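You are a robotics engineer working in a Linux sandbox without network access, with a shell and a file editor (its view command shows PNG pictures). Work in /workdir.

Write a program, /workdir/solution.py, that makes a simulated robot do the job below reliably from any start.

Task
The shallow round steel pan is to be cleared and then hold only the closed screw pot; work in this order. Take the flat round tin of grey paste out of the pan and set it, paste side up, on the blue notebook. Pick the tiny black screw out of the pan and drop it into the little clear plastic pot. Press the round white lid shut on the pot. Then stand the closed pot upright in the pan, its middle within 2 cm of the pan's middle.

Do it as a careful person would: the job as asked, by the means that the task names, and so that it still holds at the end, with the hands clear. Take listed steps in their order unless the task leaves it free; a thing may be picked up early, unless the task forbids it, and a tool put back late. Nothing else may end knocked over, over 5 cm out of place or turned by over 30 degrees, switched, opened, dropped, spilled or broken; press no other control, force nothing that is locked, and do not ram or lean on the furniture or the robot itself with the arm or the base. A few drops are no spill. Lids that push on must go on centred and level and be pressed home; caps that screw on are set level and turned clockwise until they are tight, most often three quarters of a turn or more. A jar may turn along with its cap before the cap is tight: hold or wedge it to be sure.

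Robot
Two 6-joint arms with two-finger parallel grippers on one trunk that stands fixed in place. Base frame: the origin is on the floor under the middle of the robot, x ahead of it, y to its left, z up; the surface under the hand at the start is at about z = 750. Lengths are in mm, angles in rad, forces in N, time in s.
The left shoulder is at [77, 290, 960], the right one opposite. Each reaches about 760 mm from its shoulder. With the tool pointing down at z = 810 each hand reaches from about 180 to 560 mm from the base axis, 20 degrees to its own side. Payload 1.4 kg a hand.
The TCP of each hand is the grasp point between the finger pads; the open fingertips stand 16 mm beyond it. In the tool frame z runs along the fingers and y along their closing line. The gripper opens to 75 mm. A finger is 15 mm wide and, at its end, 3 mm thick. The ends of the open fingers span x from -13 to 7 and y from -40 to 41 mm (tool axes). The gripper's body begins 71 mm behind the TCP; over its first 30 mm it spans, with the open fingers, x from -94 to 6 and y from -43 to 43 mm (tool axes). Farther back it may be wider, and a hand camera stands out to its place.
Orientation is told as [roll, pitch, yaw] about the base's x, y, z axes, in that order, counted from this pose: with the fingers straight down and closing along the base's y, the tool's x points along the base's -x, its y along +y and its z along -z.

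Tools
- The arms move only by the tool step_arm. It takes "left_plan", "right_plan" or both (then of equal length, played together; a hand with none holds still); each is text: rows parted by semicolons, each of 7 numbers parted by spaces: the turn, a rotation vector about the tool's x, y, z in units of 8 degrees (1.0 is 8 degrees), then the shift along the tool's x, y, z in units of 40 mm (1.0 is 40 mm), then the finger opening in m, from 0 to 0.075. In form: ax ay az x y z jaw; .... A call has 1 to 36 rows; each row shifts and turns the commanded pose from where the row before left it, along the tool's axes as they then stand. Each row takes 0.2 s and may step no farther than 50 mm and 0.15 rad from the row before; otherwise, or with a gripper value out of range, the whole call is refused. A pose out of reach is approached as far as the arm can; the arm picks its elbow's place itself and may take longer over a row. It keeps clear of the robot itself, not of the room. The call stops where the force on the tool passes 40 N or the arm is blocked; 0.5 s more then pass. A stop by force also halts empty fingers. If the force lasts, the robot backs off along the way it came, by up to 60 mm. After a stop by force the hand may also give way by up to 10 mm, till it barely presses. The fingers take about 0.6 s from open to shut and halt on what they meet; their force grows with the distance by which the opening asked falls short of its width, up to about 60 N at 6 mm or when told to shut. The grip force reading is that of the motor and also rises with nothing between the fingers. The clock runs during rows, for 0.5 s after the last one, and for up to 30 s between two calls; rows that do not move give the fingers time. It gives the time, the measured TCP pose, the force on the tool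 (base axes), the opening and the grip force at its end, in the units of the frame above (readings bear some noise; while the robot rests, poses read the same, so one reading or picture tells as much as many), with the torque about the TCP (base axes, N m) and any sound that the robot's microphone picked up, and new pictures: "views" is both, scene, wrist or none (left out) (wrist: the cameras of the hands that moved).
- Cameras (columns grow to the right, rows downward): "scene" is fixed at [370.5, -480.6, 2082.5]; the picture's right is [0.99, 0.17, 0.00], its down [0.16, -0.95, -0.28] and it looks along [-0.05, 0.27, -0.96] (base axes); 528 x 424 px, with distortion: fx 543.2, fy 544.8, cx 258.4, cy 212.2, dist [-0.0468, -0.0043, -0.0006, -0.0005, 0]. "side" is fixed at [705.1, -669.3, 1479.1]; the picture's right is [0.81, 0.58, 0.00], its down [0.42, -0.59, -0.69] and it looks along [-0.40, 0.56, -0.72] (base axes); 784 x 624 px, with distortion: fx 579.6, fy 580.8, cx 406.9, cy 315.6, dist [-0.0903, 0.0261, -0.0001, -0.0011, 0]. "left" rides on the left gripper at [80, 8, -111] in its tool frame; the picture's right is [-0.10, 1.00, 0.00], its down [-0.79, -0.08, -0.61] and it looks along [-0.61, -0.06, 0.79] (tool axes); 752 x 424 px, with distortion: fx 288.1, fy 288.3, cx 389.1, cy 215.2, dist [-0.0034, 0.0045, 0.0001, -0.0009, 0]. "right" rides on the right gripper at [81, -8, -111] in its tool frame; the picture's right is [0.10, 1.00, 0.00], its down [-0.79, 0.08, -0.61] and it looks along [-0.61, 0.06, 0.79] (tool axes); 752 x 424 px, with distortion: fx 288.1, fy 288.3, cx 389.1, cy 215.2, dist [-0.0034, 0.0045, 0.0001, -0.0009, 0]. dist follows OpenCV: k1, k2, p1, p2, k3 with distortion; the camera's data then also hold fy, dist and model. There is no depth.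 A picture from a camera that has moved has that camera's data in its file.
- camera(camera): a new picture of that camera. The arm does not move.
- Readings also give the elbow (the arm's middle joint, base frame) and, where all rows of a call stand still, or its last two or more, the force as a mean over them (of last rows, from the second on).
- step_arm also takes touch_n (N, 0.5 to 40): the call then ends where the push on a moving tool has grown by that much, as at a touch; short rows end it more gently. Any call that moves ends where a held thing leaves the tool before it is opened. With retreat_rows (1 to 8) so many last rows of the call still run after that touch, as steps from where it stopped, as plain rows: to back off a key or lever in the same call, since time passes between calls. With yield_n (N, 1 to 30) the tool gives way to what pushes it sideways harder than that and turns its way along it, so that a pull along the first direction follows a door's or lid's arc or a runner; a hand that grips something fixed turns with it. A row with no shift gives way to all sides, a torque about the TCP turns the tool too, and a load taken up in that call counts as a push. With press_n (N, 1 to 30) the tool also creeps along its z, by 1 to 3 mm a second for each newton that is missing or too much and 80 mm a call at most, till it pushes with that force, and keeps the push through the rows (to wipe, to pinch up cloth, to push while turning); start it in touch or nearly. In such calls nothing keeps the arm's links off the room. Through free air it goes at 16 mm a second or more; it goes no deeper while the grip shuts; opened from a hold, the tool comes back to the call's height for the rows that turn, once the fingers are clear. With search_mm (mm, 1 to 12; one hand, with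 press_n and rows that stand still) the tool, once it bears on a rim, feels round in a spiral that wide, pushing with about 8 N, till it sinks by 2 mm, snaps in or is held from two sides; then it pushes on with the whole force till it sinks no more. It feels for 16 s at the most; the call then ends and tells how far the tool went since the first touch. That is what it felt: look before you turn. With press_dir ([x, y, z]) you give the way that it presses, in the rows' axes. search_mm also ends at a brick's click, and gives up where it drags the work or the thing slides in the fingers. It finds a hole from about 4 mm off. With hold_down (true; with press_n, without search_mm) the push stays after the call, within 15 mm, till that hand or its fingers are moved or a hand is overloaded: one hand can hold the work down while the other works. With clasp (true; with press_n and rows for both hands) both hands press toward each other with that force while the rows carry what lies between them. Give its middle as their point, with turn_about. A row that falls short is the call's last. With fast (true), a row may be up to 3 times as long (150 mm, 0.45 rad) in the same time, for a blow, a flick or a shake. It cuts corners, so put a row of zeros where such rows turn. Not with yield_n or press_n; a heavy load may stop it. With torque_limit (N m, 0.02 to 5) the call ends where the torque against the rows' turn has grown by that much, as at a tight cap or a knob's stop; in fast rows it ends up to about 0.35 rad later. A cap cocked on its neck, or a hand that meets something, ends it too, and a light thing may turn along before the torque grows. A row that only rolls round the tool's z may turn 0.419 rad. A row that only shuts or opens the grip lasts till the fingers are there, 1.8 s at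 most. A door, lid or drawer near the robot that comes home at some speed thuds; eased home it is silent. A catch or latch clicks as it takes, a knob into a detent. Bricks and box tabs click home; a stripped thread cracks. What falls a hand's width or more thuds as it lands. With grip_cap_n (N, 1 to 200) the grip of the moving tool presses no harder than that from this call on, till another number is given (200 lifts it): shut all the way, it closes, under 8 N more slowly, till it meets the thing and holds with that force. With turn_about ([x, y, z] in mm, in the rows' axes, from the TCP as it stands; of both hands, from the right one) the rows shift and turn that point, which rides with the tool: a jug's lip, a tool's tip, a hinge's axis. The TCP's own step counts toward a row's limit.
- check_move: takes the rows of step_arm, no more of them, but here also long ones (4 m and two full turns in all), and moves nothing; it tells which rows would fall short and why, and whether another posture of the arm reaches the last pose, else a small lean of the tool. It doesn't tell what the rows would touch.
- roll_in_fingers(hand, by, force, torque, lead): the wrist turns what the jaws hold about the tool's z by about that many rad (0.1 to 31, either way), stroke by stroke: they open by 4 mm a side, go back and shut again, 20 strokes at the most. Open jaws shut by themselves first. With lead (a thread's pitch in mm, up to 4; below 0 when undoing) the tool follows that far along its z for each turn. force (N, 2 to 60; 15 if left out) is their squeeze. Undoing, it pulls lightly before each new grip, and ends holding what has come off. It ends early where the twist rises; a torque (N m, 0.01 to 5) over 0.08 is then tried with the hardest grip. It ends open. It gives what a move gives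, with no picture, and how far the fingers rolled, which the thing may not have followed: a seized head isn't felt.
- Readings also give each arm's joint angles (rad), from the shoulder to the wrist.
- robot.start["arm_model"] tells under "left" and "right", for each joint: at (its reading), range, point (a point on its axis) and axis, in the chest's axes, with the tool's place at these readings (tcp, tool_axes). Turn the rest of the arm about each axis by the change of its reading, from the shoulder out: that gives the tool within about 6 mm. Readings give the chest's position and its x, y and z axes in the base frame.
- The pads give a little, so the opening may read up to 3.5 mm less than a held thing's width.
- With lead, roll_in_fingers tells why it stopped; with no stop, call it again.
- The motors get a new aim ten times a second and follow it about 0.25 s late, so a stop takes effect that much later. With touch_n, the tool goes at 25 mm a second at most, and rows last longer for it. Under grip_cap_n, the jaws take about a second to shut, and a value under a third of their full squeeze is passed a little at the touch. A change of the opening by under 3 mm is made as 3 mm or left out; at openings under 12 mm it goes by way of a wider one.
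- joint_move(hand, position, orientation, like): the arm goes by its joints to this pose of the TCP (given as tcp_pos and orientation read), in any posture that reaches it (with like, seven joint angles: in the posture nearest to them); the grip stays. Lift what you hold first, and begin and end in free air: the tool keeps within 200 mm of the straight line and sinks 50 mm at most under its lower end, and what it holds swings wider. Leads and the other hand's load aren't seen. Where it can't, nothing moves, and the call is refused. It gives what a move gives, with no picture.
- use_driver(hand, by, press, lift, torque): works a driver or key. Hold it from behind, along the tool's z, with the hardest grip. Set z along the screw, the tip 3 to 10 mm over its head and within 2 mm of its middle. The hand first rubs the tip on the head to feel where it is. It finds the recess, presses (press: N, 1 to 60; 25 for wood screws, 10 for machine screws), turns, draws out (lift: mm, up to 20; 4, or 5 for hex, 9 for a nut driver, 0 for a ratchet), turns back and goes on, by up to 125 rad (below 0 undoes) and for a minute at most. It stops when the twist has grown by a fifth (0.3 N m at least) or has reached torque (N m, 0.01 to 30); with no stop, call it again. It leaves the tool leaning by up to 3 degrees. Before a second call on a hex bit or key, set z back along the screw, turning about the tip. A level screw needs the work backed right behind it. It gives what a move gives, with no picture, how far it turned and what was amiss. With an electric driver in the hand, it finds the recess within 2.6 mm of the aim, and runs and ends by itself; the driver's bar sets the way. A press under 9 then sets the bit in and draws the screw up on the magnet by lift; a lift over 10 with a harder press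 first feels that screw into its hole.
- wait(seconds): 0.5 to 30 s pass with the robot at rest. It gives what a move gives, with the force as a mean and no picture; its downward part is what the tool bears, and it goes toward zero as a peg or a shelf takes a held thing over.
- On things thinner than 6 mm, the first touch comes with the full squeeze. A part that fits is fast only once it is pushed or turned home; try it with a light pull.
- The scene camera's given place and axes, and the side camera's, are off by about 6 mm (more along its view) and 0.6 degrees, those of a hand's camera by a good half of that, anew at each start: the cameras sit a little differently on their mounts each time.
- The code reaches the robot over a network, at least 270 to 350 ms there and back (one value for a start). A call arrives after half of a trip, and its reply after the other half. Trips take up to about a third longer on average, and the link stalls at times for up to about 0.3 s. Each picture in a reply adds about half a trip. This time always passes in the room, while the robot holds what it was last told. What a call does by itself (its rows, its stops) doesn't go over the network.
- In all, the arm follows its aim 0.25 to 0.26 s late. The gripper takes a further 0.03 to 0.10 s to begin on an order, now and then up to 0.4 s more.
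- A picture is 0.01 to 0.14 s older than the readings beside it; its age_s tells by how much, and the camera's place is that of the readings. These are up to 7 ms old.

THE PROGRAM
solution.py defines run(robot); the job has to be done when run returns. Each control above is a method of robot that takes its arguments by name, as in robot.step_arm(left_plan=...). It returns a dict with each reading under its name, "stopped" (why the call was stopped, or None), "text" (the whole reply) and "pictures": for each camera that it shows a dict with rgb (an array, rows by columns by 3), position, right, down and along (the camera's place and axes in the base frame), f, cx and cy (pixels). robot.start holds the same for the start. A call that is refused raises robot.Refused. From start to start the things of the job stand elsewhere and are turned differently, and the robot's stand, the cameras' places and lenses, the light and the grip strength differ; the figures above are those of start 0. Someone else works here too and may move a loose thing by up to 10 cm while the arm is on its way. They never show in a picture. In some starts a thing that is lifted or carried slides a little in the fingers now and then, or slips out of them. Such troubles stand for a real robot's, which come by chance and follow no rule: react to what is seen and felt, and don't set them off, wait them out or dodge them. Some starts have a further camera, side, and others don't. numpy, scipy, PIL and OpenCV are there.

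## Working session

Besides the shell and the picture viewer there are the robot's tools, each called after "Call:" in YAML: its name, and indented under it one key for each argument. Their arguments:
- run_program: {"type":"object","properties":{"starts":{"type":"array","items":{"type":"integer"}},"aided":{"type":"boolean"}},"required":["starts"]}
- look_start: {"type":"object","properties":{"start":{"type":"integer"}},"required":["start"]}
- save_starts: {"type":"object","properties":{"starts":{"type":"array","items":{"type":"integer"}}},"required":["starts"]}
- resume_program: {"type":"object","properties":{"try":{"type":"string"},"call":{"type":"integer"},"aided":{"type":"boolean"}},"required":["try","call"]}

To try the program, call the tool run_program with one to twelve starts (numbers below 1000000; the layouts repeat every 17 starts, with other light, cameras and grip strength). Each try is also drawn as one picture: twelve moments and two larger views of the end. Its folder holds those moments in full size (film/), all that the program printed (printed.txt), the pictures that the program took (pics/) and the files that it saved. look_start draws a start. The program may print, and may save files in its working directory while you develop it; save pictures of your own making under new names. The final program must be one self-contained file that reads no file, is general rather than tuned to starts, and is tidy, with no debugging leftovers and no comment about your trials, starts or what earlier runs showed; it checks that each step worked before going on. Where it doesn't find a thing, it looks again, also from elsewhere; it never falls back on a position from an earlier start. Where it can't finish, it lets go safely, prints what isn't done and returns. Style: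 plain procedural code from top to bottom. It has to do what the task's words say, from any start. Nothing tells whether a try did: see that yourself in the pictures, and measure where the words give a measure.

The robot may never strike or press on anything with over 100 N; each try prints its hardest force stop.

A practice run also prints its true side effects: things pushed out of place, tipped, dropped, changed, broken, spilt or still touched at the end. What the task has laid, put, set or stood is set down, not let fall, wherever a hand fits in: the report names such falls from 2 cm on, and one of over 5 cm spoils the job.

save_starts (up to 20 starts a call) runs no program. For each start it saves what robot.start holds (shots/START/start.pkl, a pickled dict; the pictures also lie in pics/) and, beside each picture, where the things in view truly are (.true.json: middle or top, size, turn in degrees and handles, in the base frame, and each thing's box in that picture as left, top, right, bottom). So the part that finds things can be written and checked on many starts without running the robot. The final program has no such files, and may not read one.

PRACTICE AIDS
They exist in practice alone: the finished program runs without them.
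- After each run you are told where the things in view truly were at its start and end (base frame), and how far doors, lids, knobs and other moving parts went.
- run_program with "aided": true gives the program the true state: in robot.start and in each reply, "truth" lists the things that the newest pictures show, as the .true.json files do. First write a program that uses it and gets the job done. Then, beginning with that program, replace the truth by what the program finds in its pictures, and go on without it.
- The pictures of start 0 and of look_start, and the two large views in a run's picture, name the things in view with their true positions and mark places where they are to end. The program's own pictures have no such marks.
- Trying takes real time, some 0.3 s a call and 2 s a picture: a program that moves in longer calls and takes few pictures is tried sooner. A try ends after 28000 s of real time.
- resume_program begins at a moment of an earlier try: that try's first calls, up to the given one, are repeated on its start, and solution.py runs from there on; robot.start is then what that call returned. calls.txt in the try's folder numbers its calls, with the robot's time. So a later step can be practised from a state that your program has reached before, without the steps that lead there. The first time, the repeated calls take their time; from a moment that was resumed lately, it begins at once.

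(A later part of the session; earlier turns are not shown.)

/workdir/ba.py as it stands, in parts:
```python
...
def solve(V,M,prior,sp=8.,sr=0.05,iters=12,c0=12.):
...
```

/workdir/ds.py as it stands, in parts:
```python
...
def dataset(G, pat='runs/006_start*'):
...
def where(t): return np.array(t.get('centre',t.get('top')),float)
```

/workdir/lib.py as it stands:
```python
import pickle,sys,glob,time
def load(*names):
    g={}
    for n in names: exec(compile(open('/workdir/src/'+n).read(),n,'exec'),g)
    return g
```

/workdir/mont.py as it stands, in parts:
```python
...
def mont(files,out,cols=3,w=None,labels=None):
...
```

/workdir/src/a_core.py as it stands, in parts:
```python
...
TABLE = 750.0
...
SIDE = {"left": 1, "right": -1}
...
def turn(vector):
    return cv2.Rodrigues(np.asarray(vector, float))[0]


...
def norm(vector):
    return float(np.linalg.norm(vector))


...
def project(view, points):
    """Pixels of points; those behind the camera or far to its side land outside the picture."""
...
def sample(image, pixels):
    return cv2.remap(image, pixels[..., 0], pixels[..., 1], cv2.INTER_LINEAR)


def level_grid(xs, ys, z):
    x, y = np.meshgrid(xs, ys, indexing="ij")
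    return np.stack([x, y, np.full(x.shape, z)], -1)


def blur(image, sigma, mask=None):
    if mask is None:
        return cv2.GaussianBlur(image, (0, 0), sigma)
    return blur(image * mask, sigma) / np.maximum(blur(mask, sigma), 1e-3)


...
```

View /workdir/v/a.png

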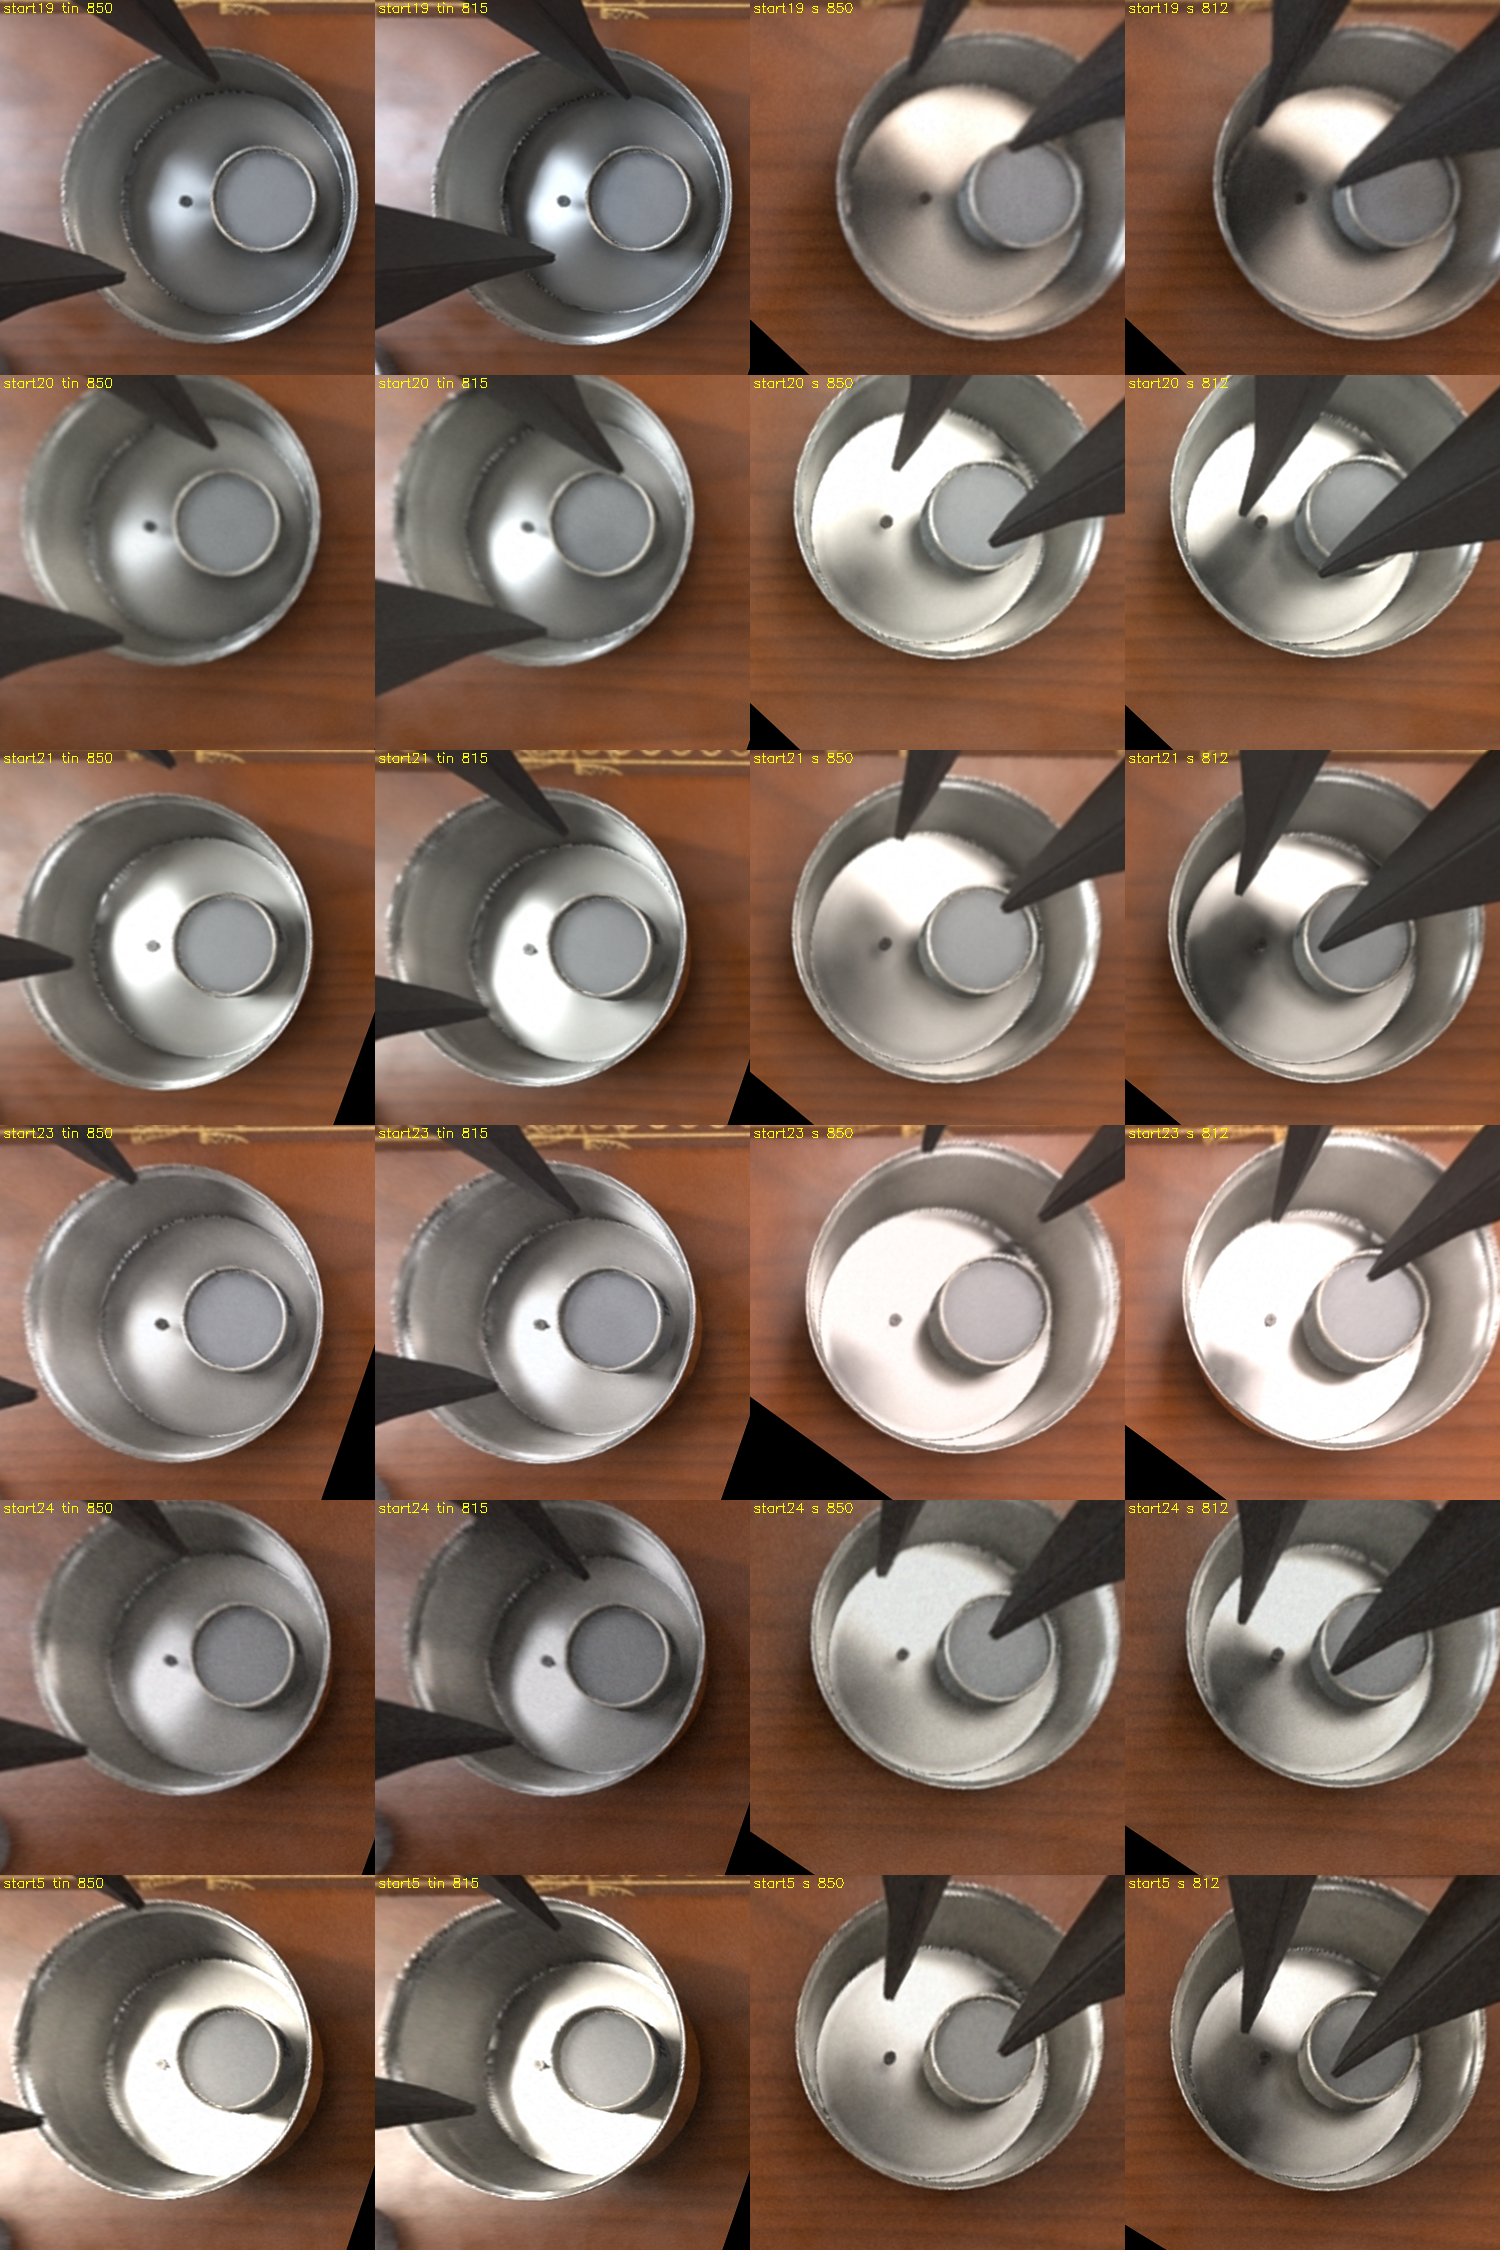

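```bash
cd /workdir; cat > an11.py <<'EOF'
from ds import *; from mont import mont
G=load('a_core.py'); globals().update(G)
D=dataset(G)
def ortho(v,c,z,half,cell):
    g=level_grid(np.arange(-half,half,cell)[::-1]+c[0],np.arange(-half,half,cell)[::-1]+c[1],z)
    p=project(v,g)
    return cv2.remap(v['rgb'],p[...,0],p[...,1],cv2.INTER_CUBIC)[...,::-1].copy()
ims=[];labs=[]
for d in D:
    L=[v for v in d['views'] if v['hand']=='left']
    c=where(L[0]['truth']['screw pot'])
    ims.append(ortho(d['scene'][0],c,771,40,0.4));labs.append(d['name'][4:]+' scene')
    for v in L[:6]:
        lid='lid' in v['tag']
        c=where(v['truth']['screw pot lid' if lid else 'screw pot'])
        im=ortho(v,c,757.5 if lid else 771,40,0.4)
        ims.append(im);labs.append(v['tag'][-12:])
mont(ims,'v/a.png',7,labels=labs)
EOF
python3 an11.py
```

```text
(no output)
```

View /workdir/v/a.png

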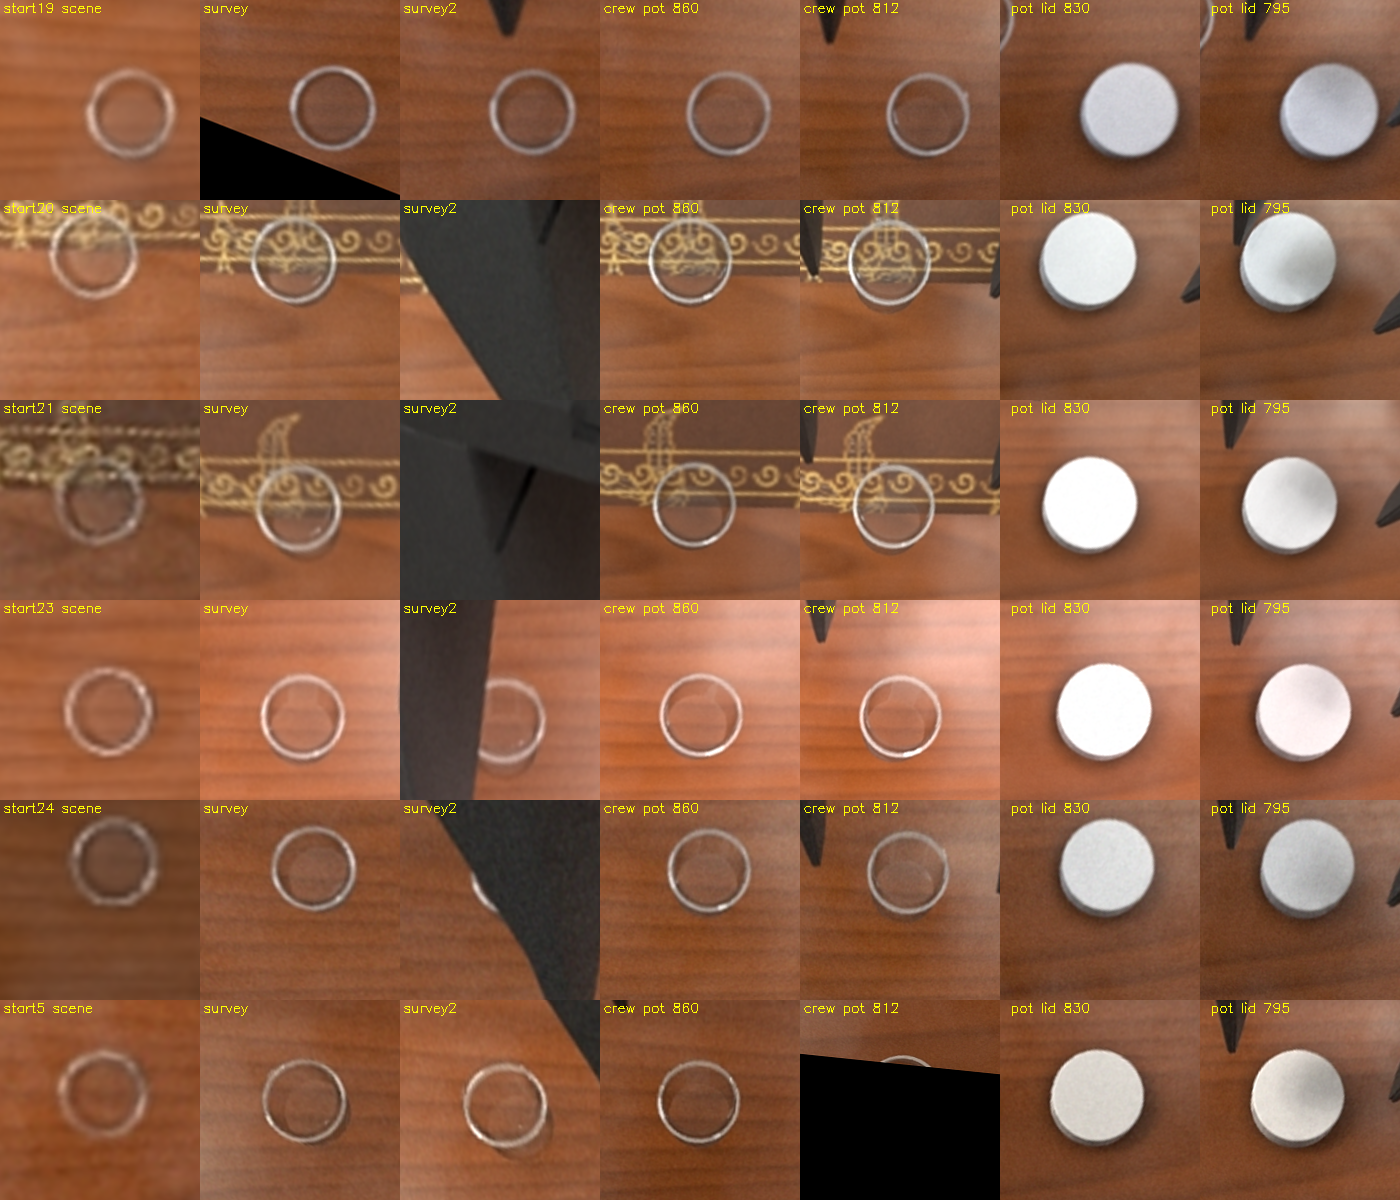

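```bash
cd /workdir; cat > an12.py <<'EOF'
from ds import *; from mont import mont
G=load('a_core.py'); globals().update(G)
D=dataset(G)
def ortho(v,img,c,z,half,cell):
    g=level_grid(np.arange(-half,half,cell)[::-1]+c[0],np.arange(-half,half,cell)[::-1]+c[1],z)
    p=project(v,g)
    return cv2.remap(img,p[...,0],p[...,1],cv2.INTER_CUBIC)
def feats(v):
    r,g,b=cv2.split(v['rgb'].astype(np.float32))
    return np.log(b+15)-np.log(r+15), np.log(b+15), (b-0.45*r)/np.median(r)
ims=[]
for d in D[1:3]+D[4:5]:
    L=[v for v in d['views'] if v['hand']=='left']
    c=where(L[0]['truth']['screw pot'])
    for f in range(3):
        for v in (d['scene'][0],L[0],L[3]):
            im=ortho(v,feats(v)[f],c,771,40,0.5)
            lo,hi=np.percentile(im,[1,99.8])
            ims.append(cv2.cvtColor(np.clip((im-lo)/(hi-lo)*255,0,255).astype(np.uint8),cv2.COLOR_GRAY2BGR))
mont(ims,'v/a.png',9)
EOF
python3 an12.py
```

```text
(no output)
```

View /workdir/v/a.png

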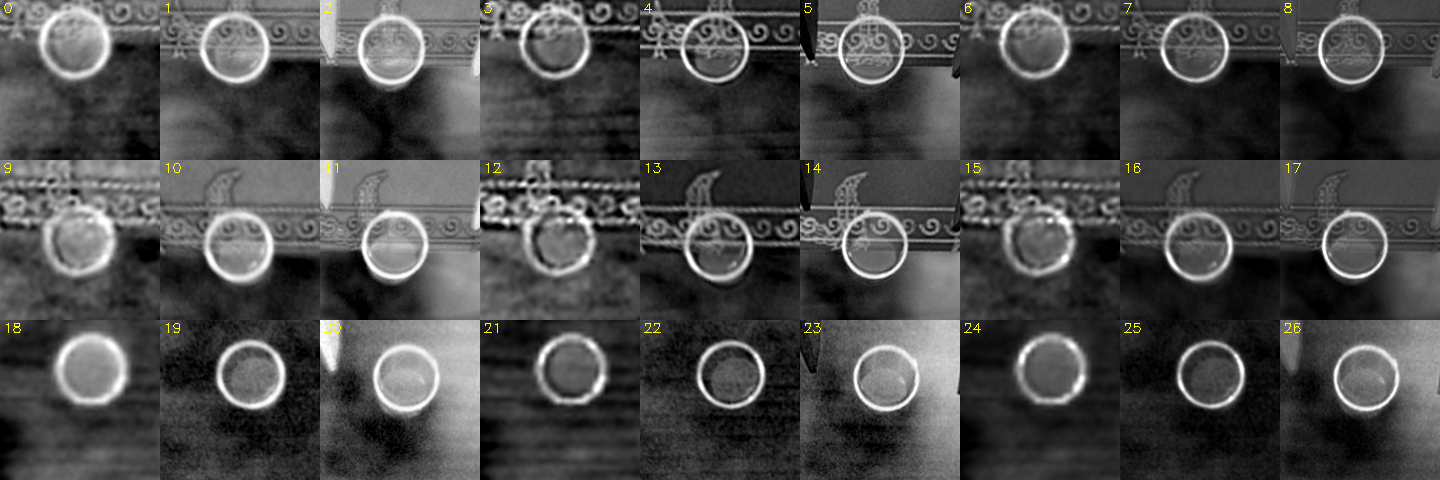

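```bash
cd /workdir; cat > src/b_see.py <<'EOF'


# ---------------------------------------------------------------- finding things

# Circles by which the things are known: radius, height over the foot, and how they stand out.
PAN = {"name": "pan", "radius": 55.5, "height": 31.0, "shade": "grey", "ring": False, "step": 0.15}
TIN = {"name": "tin", "radius": 20.3, "height": 12.0, "shade": "white", "ring": True, "step": 0.06}
POT = {"name": "pot", "radius": 15.8, "height": 20.0, "shade": "white", "ring": True, "step": 0.12}
LID = {"name": "lid", "radius": 18.5, "height": 7.5, "shade": "white", "ring": False, "step": 0.5}
PAN_FLOOR, NOTEBOOK_TOP = TABLE + 10, TABLE + 13
AROUND = np.array([[np.cos(a), np.sin(a)] for a in np.arange(40) * np.pi / 20])


def shade(view, kind):
    """A picture in which colourless ("grey") or bright colourless ("white") things are light."""
    red, _, blue = cv2.split(view["rgb"].astype(np.float32))
    if kind == "grey":
        return np.log((blue + 15) / (red + 15))
    return (blue - 0.45 * red) / float(np.median(red[view["free"] > 0]))


def from_above(view, image, xs, ys, z):
    """A picture as it falls on a level plane, and where the camera sees that plane."""
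    pixels = project(view, level_grid(xs, ys, z))
    return sample(image, pixels), sample(view["free"].astype(np.float32), pixels) > 0.99


def contrast(thing, inner, on, outer):
    return on - np.maximum(inner, outer) if thing["ring"] else inner - outer


def find_circle(view, thing, near, spread, foot=TABLE):
    """Middle of a thing's circle within spread (x, y) of near, and the share of it that shows."""
    z, radius, image = foot + thing["height"], thing["radius"], shade(view, thing["shade"])
    edge = int(radius) + 5
    xs, ys = (np.arange(-int(s) - edge, int(s) + edge + 1) + n for n, s in zip(near, np.broadcast_to(spread, 2)))
    flat, seen = from_above(view, blur(image, 0.6), xs, ys, z)
    flat[~seen] = np.nan
    votes = count = 0
    for way in AROUND:
        steps = [np.rint(way * (radius + d)).astype(int) + edge for d in (-3, 0, 3)]
        parts = [flat[i:i + len(xs) - 2 * edge, j:j + len(ys) - 2 * edge] for i, j in steps]
        vote = np.tanh(contrast(thing, *parts) / thing["step"])
        votes, count = votes + np.nan_to_num(vote), count + np.isfinite(vote)
    score = votes / np.maximum(count, 0.7 * len(AROUND))
    i, j = np.unravel_index(score.argmax(), score.shape)
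    middle, radius = fit_circle(view, image, thing, np.array([xs[i + edge], ys[j + edge]]), z)
    return middle, radius, float(score[i, j])


def fit_circle(view, image, thing, middle, z):
    """Middle and radius of a circle to a fraction of a pixel."""
    radius, image = thing["radius"], blur(image, 0.6)
    for reach in (3.0, 1.5):
        along = np.arange(-reach - 2, reach + 2.01, 0.1)
        spots = middle + AROUND[:, None] * (radius + along)[None, :, None]
        pixels = project(view, np.dstack([spots, np.full(spots.shape[:2], z)]))
        cut = cv2.GaussianBlur(sample(image, pixels), (0, 0), 3, sigmaY=0.01)
        size = cut[:, 20:-20] - (cut[:, :-40] + cut[:, 40:]) / 2 if thing["ring"] else cut[:, 14:-26] - cut[:, 26:-14]
        peak = size.argmax(1)
        weight = np.tanh(np.maximum(size.max(1), 0) / thing["step"]) * (peak > 0) * (peak < size.shape[1] - 1)
        weight *= sample(view["free"].astype(np.float32), pixels).min(1) > 0.99
        model, change = np.c_[AROUND, np.ones(len(AROUND))], np.zeros(3)
        for scale in (2.0, 1.0, 0.5, 0.3, 0.3):
            trust = weight / (1 + ((along[20 + peak] - model @ change) / scale) ** 2)
            change = np.linalg.solve(model.T * trust @ model + 0.05 * np.eye(3), model.T * trust @ along[20 + peak])
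        middle, radius = middle + change[:2], radius + change[2]
    return middle, radius
EOF
cat > an13.py <<'EOF'
from ds import *; from mont import mont
G=load('a_core.py','b_see.py'); globals().update(G)
np.set_printoptions(precision=1,suppress=True,linewidth=200)
D=dataset(G)
for d in D:
    print(d['name'])
    for thing,name,foot in ((PAN,'parts dish',750),(TIN,'thermal paste tin',760),(POT,'screw pot',750),(LID,'screw pot lid',750)):
        T=d['views'][0]['truth']
        sc=d['scene'][0]
        tr=where(T[name])[:2]
        if thing is TIN: m,r,s=find_circle(sc,thing,pan,30,foot)
        else: m,r,s=find_circle(sc,thing,(450,60),(190,400),foot)
        if thing is PAN: pan=m
        line_=' %s scene %s r%.1f s%.2f |'%(thing['name'],m-tr,r,s)
        obs=[]
        for v in d['views']:
            if norm(where(v['truth'][name])[:2]-tr)>3: continue
            m2,r2,s2=find_circle(v,thing,m,12,foot)
            if s2>0.35 and norm(v['centre'][:2]-m2)<170: obs.append((m2,r2,s2,v['centre']))
        z=foot+thing['height']
        # m2 = true + (dz)*(c-m2)/(cz-z)*(-1) ; r2 = r*(cz-z)/(cz-z-dz)
        A=[];b=[]
        for m2,r2,s2,c in obs:
            k=(m2-c[:2])/(c[2]-z)
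            A+=[[1,0,k[0]],[0,1,k[1]]];b+=list(m2)
        if len(obs)>=2:
            x=np.linalg.lstsq(np.array(A),np.array(b),rcond=None)[0]
            res=np.array(b)-np.array(A)@x
            rr=np.array([r2*(c[2]-z-x[2])/(c[2]-z) for m2,r2,s2,c in obs])
            print(line_,'n',len(obs),'xy',x[:2]-tr,'z %.1f'%(z+x[2]),'res %.2f'%res.std(),'r %.2f+-%.2f'%(np.median(rr),rr.std()),'s',np.round([o[2]*100 for o in obs]))
        else: print(line_)
EOF
time python3 an13.py
```

```text
006_start19
 pan scene [ -4.6 -12.5] r57.3 s0.97 | n 4 xy [ -4.6 -13.5] z 781.7 res 0.09 r 56.69+-0.24 s [94. 85. 99. 95.]
 tin scene [ -2.4 -12.9] r21.0 s0.07 |
 pot scene [ -5.1 -12.5] r15.9 s0.89 | n 6 xy [ -3.6 -13. ] z 765.4 res 0.06 r 16.11+-0.01 s [100.  99.  98.  98. 100.  99.]
 lid scene [ -4.1 -11.7] r18.7 s0.96 | n 6 xy [ -4.  -12.6] z 757.3 res 0.09 r 18.67+-0.16 s [97. 97. 96. 95. 97. 94.]
006_start20
 pan scene [16.   2.2] r57.6 s0.99 | n 4 xy [16.2  1.6] z 780.9 res 0.19 r 57.18+-0.03 s [92. 77. 99. 89.]
 tin scene [14.9  2. ] r20.6 s0.06 |
 pot scene [18.1  2.6] r16.3 s0.87 | n 3 xy [18.1  3.6] z 765.5 res 0.03 r 16.44+-0.03 s [97. 99. 99.]
 lid scene [16.9  3.5] r18.9 s0.96 | n 4 xy [16.5  3.8] z 757.0 res 0.11 r 18.69+-0.15 s [96. 96. 94. 89.]
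006_start21
 pan scene [-2.9  2.4] r57.1 s0.99 | n 4 xy [-2.8  2.4] z 781.0 res 0.08 r 56.53+-0.06 s [94. 89. 99. 99.]
 tin scene [19.6 -7.2] r21.7 s-0.03 |
 pot scene [-0.2  0.7] r16.2 s0.57 | n 2 xy [0.3 1.6] z 765.2 res 0.02 r 16.26+-0.01 s [99. 99.]
 lid scene [-1.   3.3] r18.5 s0.97 | n 4 xy [-1.4  3.6] z 757.4 res 0.11 r 18.49+-0.08 s [96. 95. 95. 91.]
006_start23
 pan scene [-2.7 -1.4] r57.3 s1.00 | n 4 xy [-2.7 -1.6] z 781.4 res 0.12 r 56.56+-0.12 s [99. 96. 97. 98.]
 tin scene [-2.3 -1.2] r20.1 s0.03 |
 pot scene [-4.7 -3.1] r16.1 s0.78 | n 4 xy [-4.5 -1.5] z 765.6 res 0.05 r 16.08+-0.06 s [94. 97. 96. 56.]
 lid scene [-3.8 -2.7] r18.8 s0.95 | n 6 xy [-4.  -2.2] z 756.7 res 0.08 r 18.68+-0.12 s [90. 87. 90. 89. 89. 87.]
006_start24
 pan scene [12.9 -4.5] r57.3 s0.99 | n 5 xy [13.3 -4.4] z 780.8 res 0.21 r 56.78+-0.18 s [93. 90. 99. 99. 95.]
 tin scene [13.  -4.3] r20.2 s0.04 |
 pot scene [14.7 -5.8] r15.8 s0.62 | n 5 xy [14.1 -4.4] z 765.1 res 0.07 r 16.13+-0.09 s [99. 99. 96. 74. 64.]
 lid scene [14.4 -4.6] r18.7 s0.95 | n 6 xy [14.  -3.6] z 757.1 res 0.16 r 18.48+-0.09 s [96. 95. 96. 96. 94. 90.]
006_start5
 pan scene [1.9 1.1] r57.4 s0.99 | n 4 xy [1.9 0.8] z 781.2 res 0.08 r 56.35+-0.04 s [ 85.  85. 100.  96.]
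 tin scene [1.9 0.9] r20.2 s0.14 |
 pot scene [ 1.9 -1.1] r15.9 s0.69 | n 2 xy [1.5 0.4] z 764.8 res 0.00 r 16.12+-0.02 s [97. 97.]
 lid scene [ 2.2 -0.1] r18.8 s0.93 | n 6 xy [2.  0.5] z 756.5 res 0.09 r 18.40+-0.05 s [96. 78. 93. 93. 95. 91.]
real	0m2.350s
user	0m2.322s
sys	0m0.164s
```

```bash
cd /workdir; cat > an14.py <<'EOF'
from ds import *; from mont import mont
G=load('a_core.py','b_see.py'); globals().update(G)
np.set_printoptions(precision=1,suppress=True,linewidth=200)
D=dataset(G)
PAN['radius']=56.5
ims=[]
for d in D:
    T=d['views'][0]['truth']
    m=find_circle(d['scene'][0],PAN,(450,60),(190,400))[0]
    m=find_circle(d['views'][3],PAN,m,10)[0]+[0,-17]
    for v in [d['scene'][0]]+[v for v in d['views'] if v['tag'].startswith(('thermal','s 85'))]:
        a=np.arange(360)*np.pi/180; rr=np.arange(12,28,0.15)
        sp=m+np.stack([np.cos(a),np.sin(a)],-1)[None]*rr[:,None,None]
        p=project(v,np.dstack([sp,np.full(sp.shape[:2],772)]))
        im=cv2.remap(v['rgb'],p[...,0],p[...,1],cv2.INTER_CUBIC)[...,::-1].copy()
        for r in (18,20,22): im[int((r-12)/0.15),:6]=(0,0,255)
        ims.append(im)
mont(ims,'v/a.png',4)
ims=[]
for d in D[:6]:
    for v in (d['views'][0],d['views'][1],d['views'][5],d['views'][6]):
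        im=v['rgb'][150:230,285:490,::-1]
        im=cv2.resize(im,None,fx=2,fy=2,interpolation=cv2.INTER_CUBIC)
        ims.append(im)
mont(ims,'v/b.png',4)
EOF
python3 an14.py
```

```text
(no output)
```

View /workdir/v/a.png

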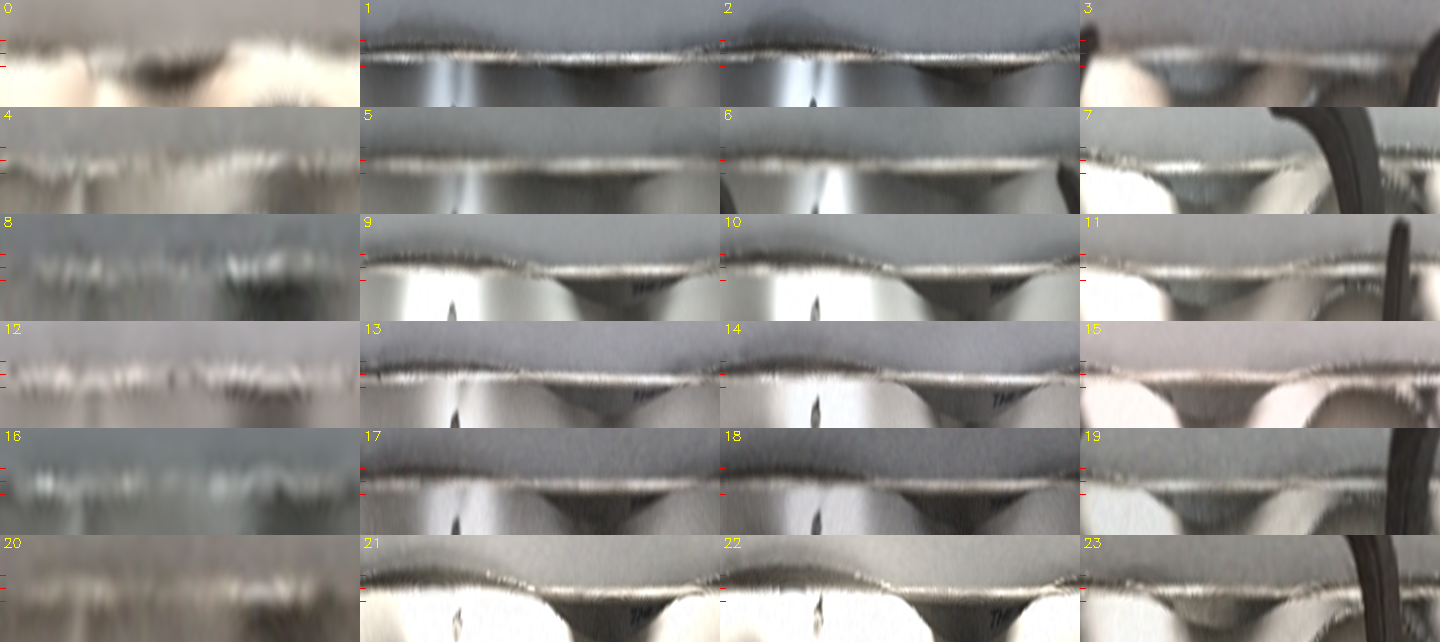

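View /workdir/v/b.png

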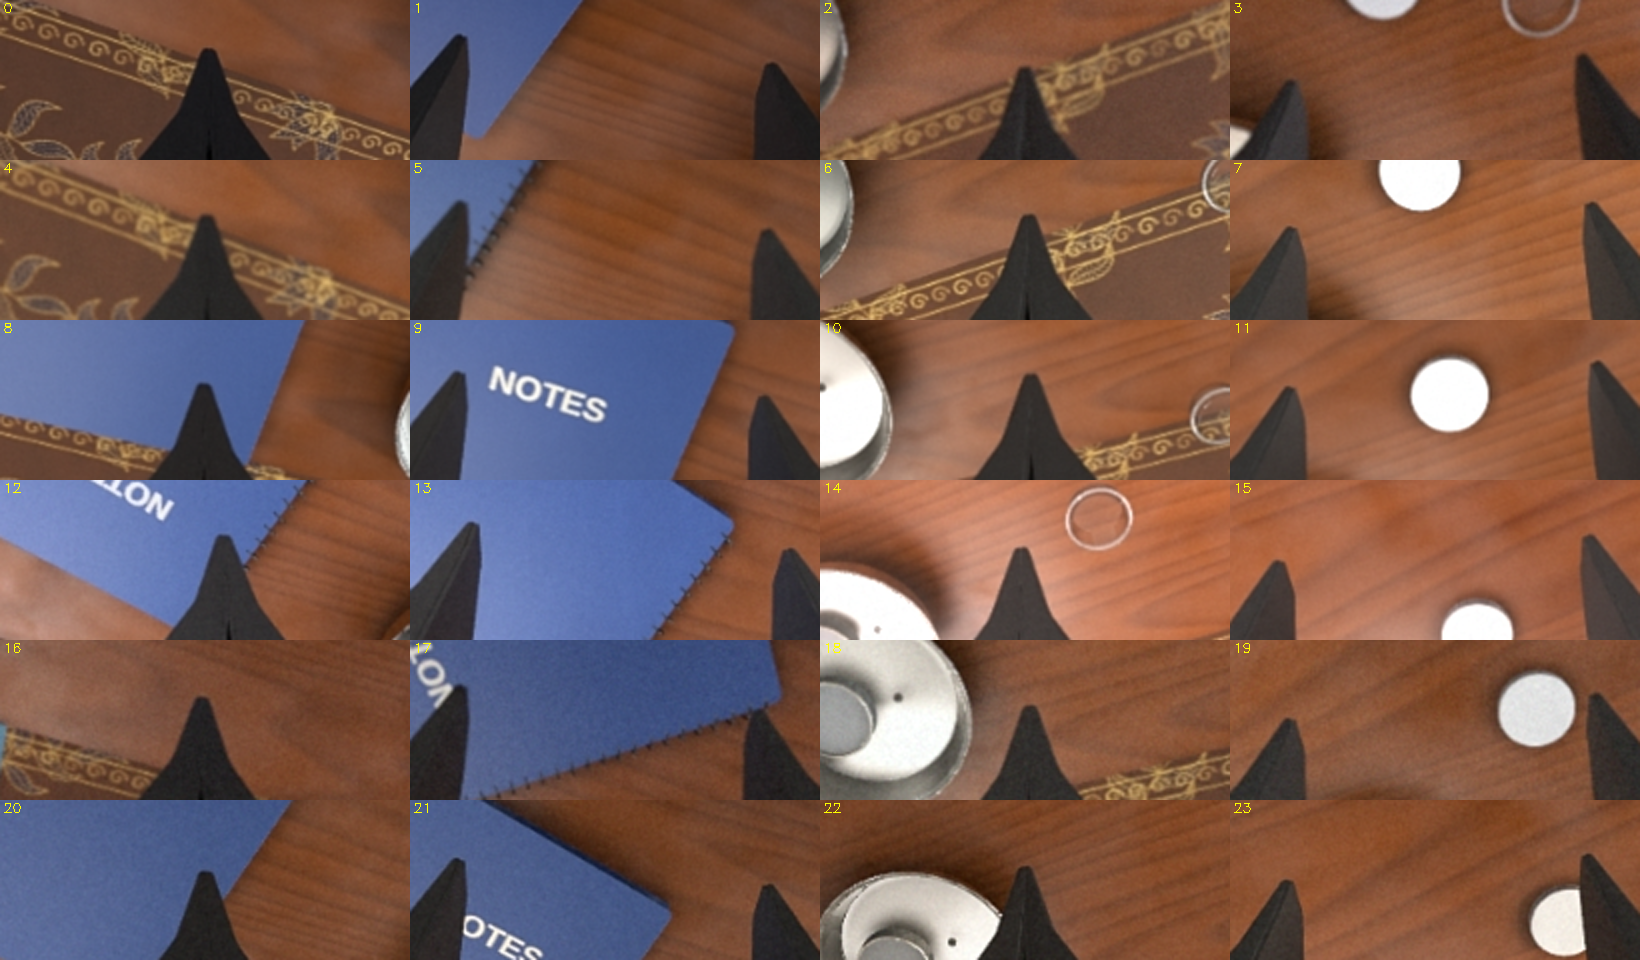

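```bash
cd /workdir; cat > an15.py <<'EOF'
from ds import *; from mont import mont
G=load('a_core.py','b_see.py'); globals().update(G)
np.set_printoptions(precision=1,suppress=True,linewidth=200)
D=dataset(G)
ims=[]
for d,k in ((D[3],6),(D[3],5),(D[1],6)):
    v=d['views'][k]
    im=(np.clip(v['rgb'][160:250,270:510,::-1]/160.,0,1)**0.7*255).astype(np.uint8)
    s=6
    im=cv2.resize(im,None,fx=s,fy=s,interpolation=cv2.INTER_CUBIC)
    w=dict(v); w['centre'],w['axes']=v['raw']; pos,rot=v['read']
    for sg in (1,-1):
        for x,z in ((6,16),(-5,16),(7.5,0),(-7.5,0),(7.5,-15),(-7.5,-15)):
            p=project(w,pos+rot@[x,sg*v['gap']/2,z])
            cv2.circle(im,(int((p[0]-270+.5)*s),int((p[1]-160+.5)*s)),3,(0,255,0) if x>0 else (255,255,0),-1)
    ims.append(im)
mont(ims,'v/a.png',1)
EOF
python3 an15.py
```

```text
(no output)
```

View /workdir/v/a.png

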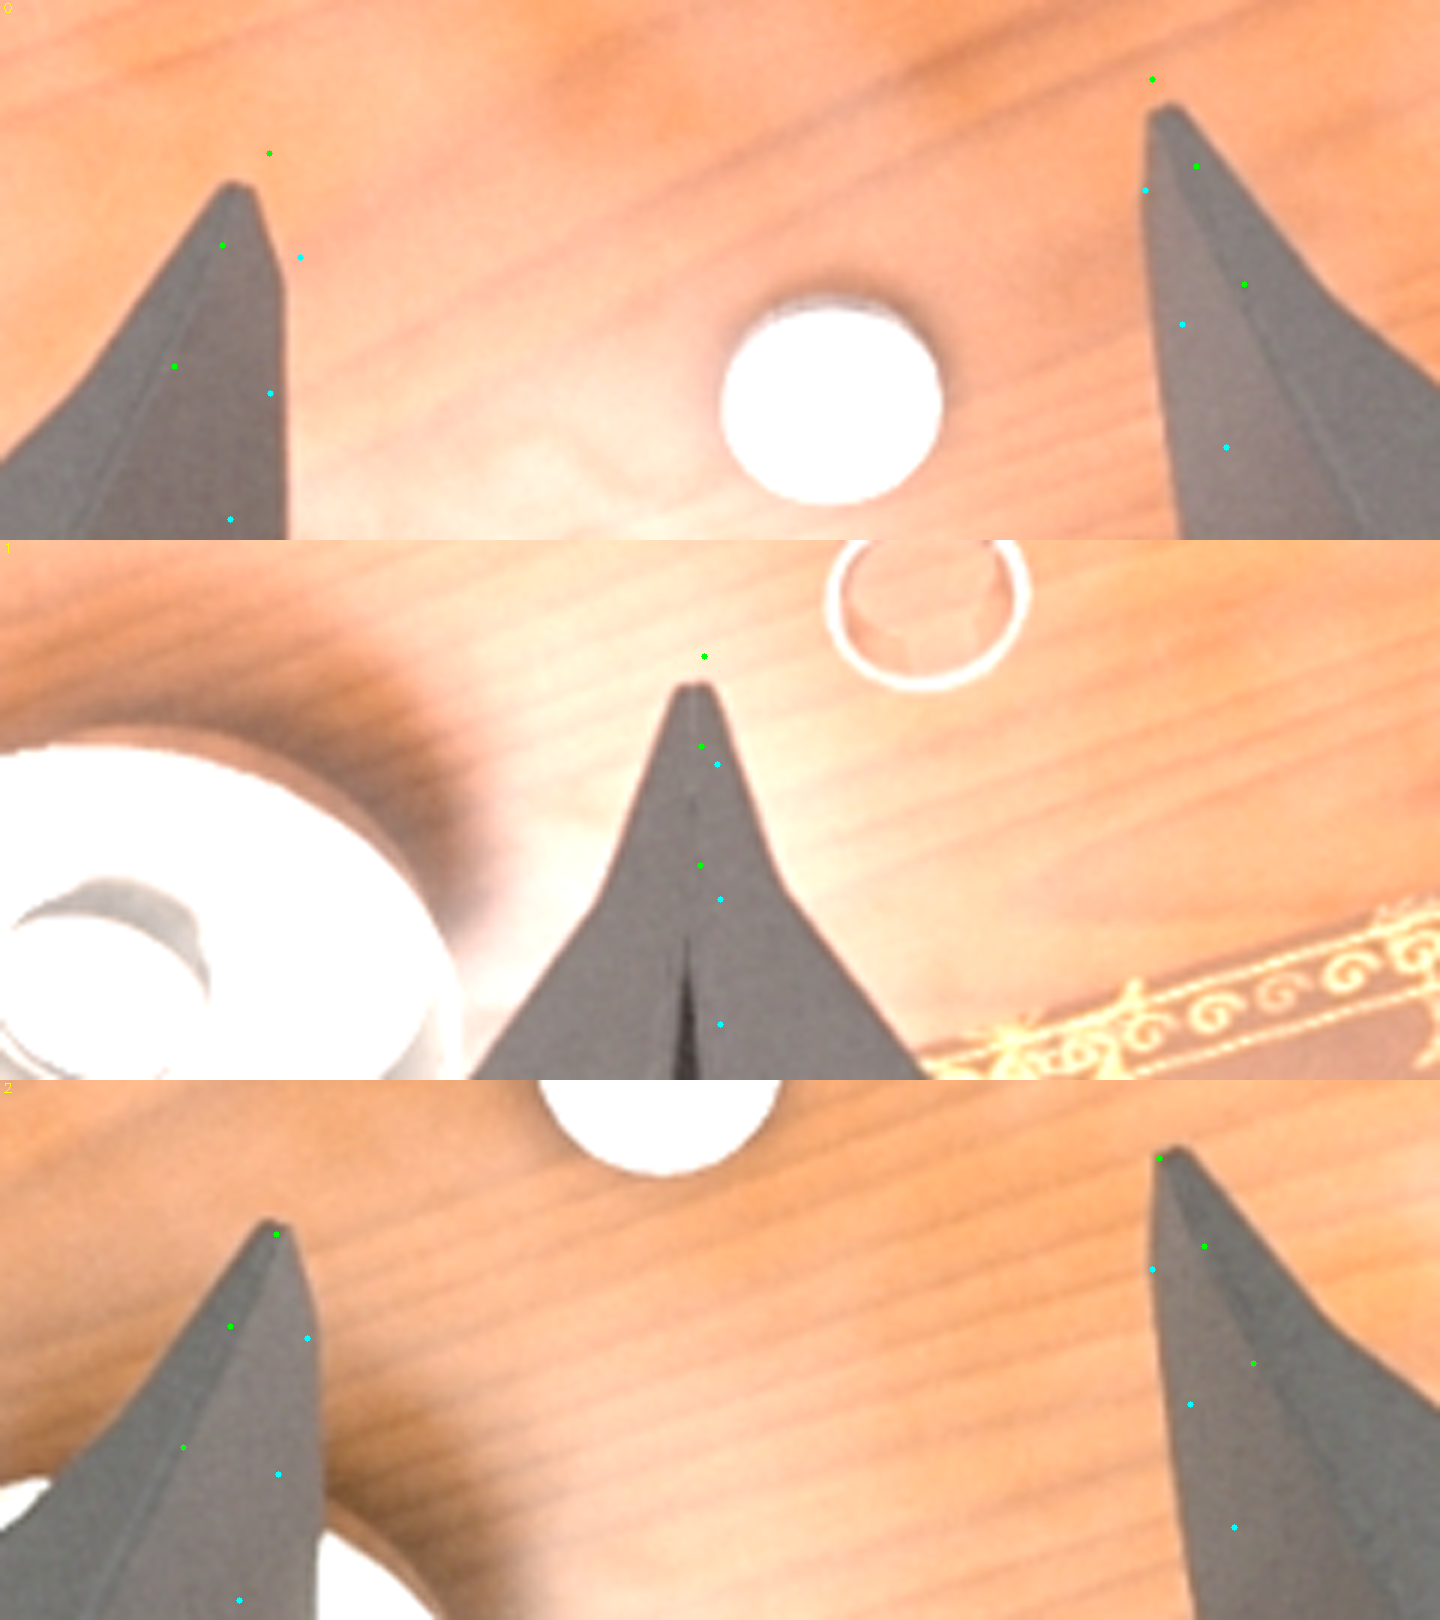

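```bash
cd /workdir; cat > an16.py <<'EOF'
from ds import *; from mont import mont
from scipy.optimize import least_squares
G=load('a_core.py','b_see.py'); globals().update(G)
np.set_printoptions(precision=2,suppress=True,linewidth=200)
D=dataset(G)
def shape_of(s):
    xa,xb,zb,t,xe,te,y0,ya=s
    return np.array([(xa,y0+ya,-10),(xb,y0,zb),(6,y0,16),(6,y0+t,16),(xe,y0+te,-8)])
def outline(shape,gap):
    pts=[];tan=[]
    for sg in (1,-1):
        P=(shape+[0,gap/2,0])*[1,sg,1]
        for k,(n,lo,hi) in enumerate(((8,.05,.95),(4,.2,.8),(2,.35,.65),(10,.08,.95))):
            if gap<25 and k<2: continue
            for u in np.linspace(lo,hi,n):
                pts.append(P[k]+u*(P[k+1]-P[k])); tan.append(sg*(P[k+1]-P[k])/norm(P[k+1]-P[k]))
    return np.array(pts),np.array(tan)
def proj64(w,pts):
    loc=(pts-w['centre'])@w['axes']
    return cv2.projectPoints(loc.reshape(-1,1,3),np.zeros(3),np.zeros(3),w['lens'],w['dist'])[0].reshape(-1,2)
def toolview(v):
    w=dict(v); pos,rot=v['read']; w['centre']=rot.T@(v['raw'][0]-pos); w['axes']=rot.T@v['raw'][1]
    w['img']=blur(np.log(v['rgb'].max(2).astype(np.float32)+30),0.7); return w
def normals(w,pts,tan):
    p=proj64(w,pts); d=proj64(w,pts+tan)-p; n=np.c_[d[:,1],-d[:,0]]; return p,n/np.linalg.norm(n,axis=1)[:,None]
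s=np.array([-19,-5,16,2,6.5,6,0,0.])
groups=[]
for d in D:
    for h in SIDE:
        W=[toolview(v) for v in d['views'] if v['hand']==h]
        w=W[1]; pts,tan=outline(shape_of(s),w['gap']); p,n=normals(w,pts,tan)
        best=np.zeros(3)
        for step,cnt in ((1.0,8),(0.25,5)):
            M=best+step*np.mgrid[-cnt:cnt+1,-cnt:cnt+1,-cnt:cnt+1].reshape(3,-1).T
            px=project(w,pts[None]+M[:,None])
            n32=n.astype(np.float32)
            sc=np.tanh((sample(w['img'],px+n32)-sample(w['img'],px-n32))/0.4).mean(1)
            best=M[sc.argmax()]
        print(d['name'],h,best,sc.max())
        groups.append([W,np.r_[best,0,0,0]])
for it in range(4):
    obs=[]
    for gi,(W,m) in enumerate(groups):
        for w in W:
            pts,tan=outline(shape_of(s),w['gap']); R=turn(m[3:]); c=np.array([0,0,16.])
            p,n=normals(w,(pts-c)@R.T+c+m[:3],tan)
            al=np.arange(-3.5,3.51,0.1); px=(p[:,None]+n[:,None]*al[None,:,None]).astype(np.float32)
            lin=np.exp(w['img'])
            cut=cv2.remap(lin,px[...,0],px[...,1],cv2.INTER_CUBIC); g=cut[:,14:]-cut[:,:-14]; k=g.argmax(1)
            ok=(k>0)&(k<g.shape[1]-1)&(g.max(1)>20)
            obs.append((gi,w,p+n*al[7+k][:,None],n,ok))
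    def res(x):
        out=[]
        for gi,w,q,n,ok in obs:
            m=x[8+6*gi:14+6*gi]; pts,_=outline(shape_of(x[:8]),w['gap']); c=np.array([0,0,16.])
            out.append((((proj64(w,(pts-c)@turn(m[3:]).T+c+m[:3])-q)*n).sum(1)*ok)/0.2)
        out.append((x[8:].reshape(-1,6)[:,3:]/0.006).ravel())
        return np.concatenate(out)
    r=least_squares(res,np.r_[s,np.concatenate([m for W,m in groups])],loss='soft_l1',max_nfev=6,x_scale='jac')
    s=r.x[:8]
    for gi,g in enumerate(groups): g[1]=r.x[8+6*gi:14+6*gi]
    print(it,s,np.median(np.abs(r.fun))*0.2)
M=np.array([m for W,m in groups]); M[:,3:]*=57.3; print(M,M.mean(0),M.std(0))
EOF
time python3 an16.py
```

```text
006_start19 left [-4.75 -1.    4.5 ] 0.56063485
006_start19 right [ 2.75 -1.25  0.5 ] 0.6978612
006_start20 left [-0.5   0.25  3.75] 0.6400095
006_start20 right [ 1.25 -0.75  0.75] 0.6661745
006_start21 left [1.   1.25 0.5 ] 0.64868766
006_start21 right [-1.   -2.    0.75] 0.709163
006_start23 left [-0.5  -1.   -2.75] 0.64069587
006_start23 right [ 3.75  3.   -3.25] 0.7151652
006_start24 left [-1.5  0.5 -0.5] 0.63809484
006_start24 right [-2.25 -1.75  4.5 ] 0.7140507
006_start5 left [-3.25 -1.    2.25] 0.70423746
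006_start5 right [-0.25 -1.25 -3.75] 0.716908
0 [-25.31  -5.55  16.71   2.55   6.97   6.16   0.02  -0.11] 0.17440600851077487
1 [-27.74  -5.98  17.26   2.58   7.29   5.84  -0.03   0.19] 0.1898350566956892
2 [-29.9   -6.06  17.65   2.49   7.47   5.7   -0.2    0.61] 0.20527653414021063
3 [-30.07  -6.09  17.61   2.48   7.41   5.73  -0.22   0.69] 0.20742910622800048
[[-3.82 -0.84  2.46  0.68  0.    0.06]
 [ 3.54 -1.26 -1.53 -0.32  0.39 -0.04]
 [ 0.36  0.38  1.41  0.17 -0.3   0.53]
 [ 1.97 -0.83 -1.08 -0.22  0.29  0.12]
 [ 1.67  1.47 -1.01  0.45 -0.12  0.56]
 [-0.18 -2.19 -1.32  0.02  0.1  -0.35]
 [ 0.33 -0.85 -4.73  0.38  0.11  0.41]
 [ 4.4   2.82 -5.12 -0.44  0.15 -0.62]
 [-0.88  0.53 -2.22  0.06 -0.5   0.25]
 [-1.36 -1.77  2.24 -0.1   0.3  -0.28]
 [-2.3  -0.86 -0.09  0.53 -0.39  0.17]
 [ 0.5  -1.27 -5.97  0.01 -0.17 -0.16]] [ 0.35 -0.39 -1.41  0.1  -0.01  0.05] [2.24 1.38 2.65 0.33 0.27 0.35]
real	0m44.913s
user	0m45.957s
sys	0m0.390s
```

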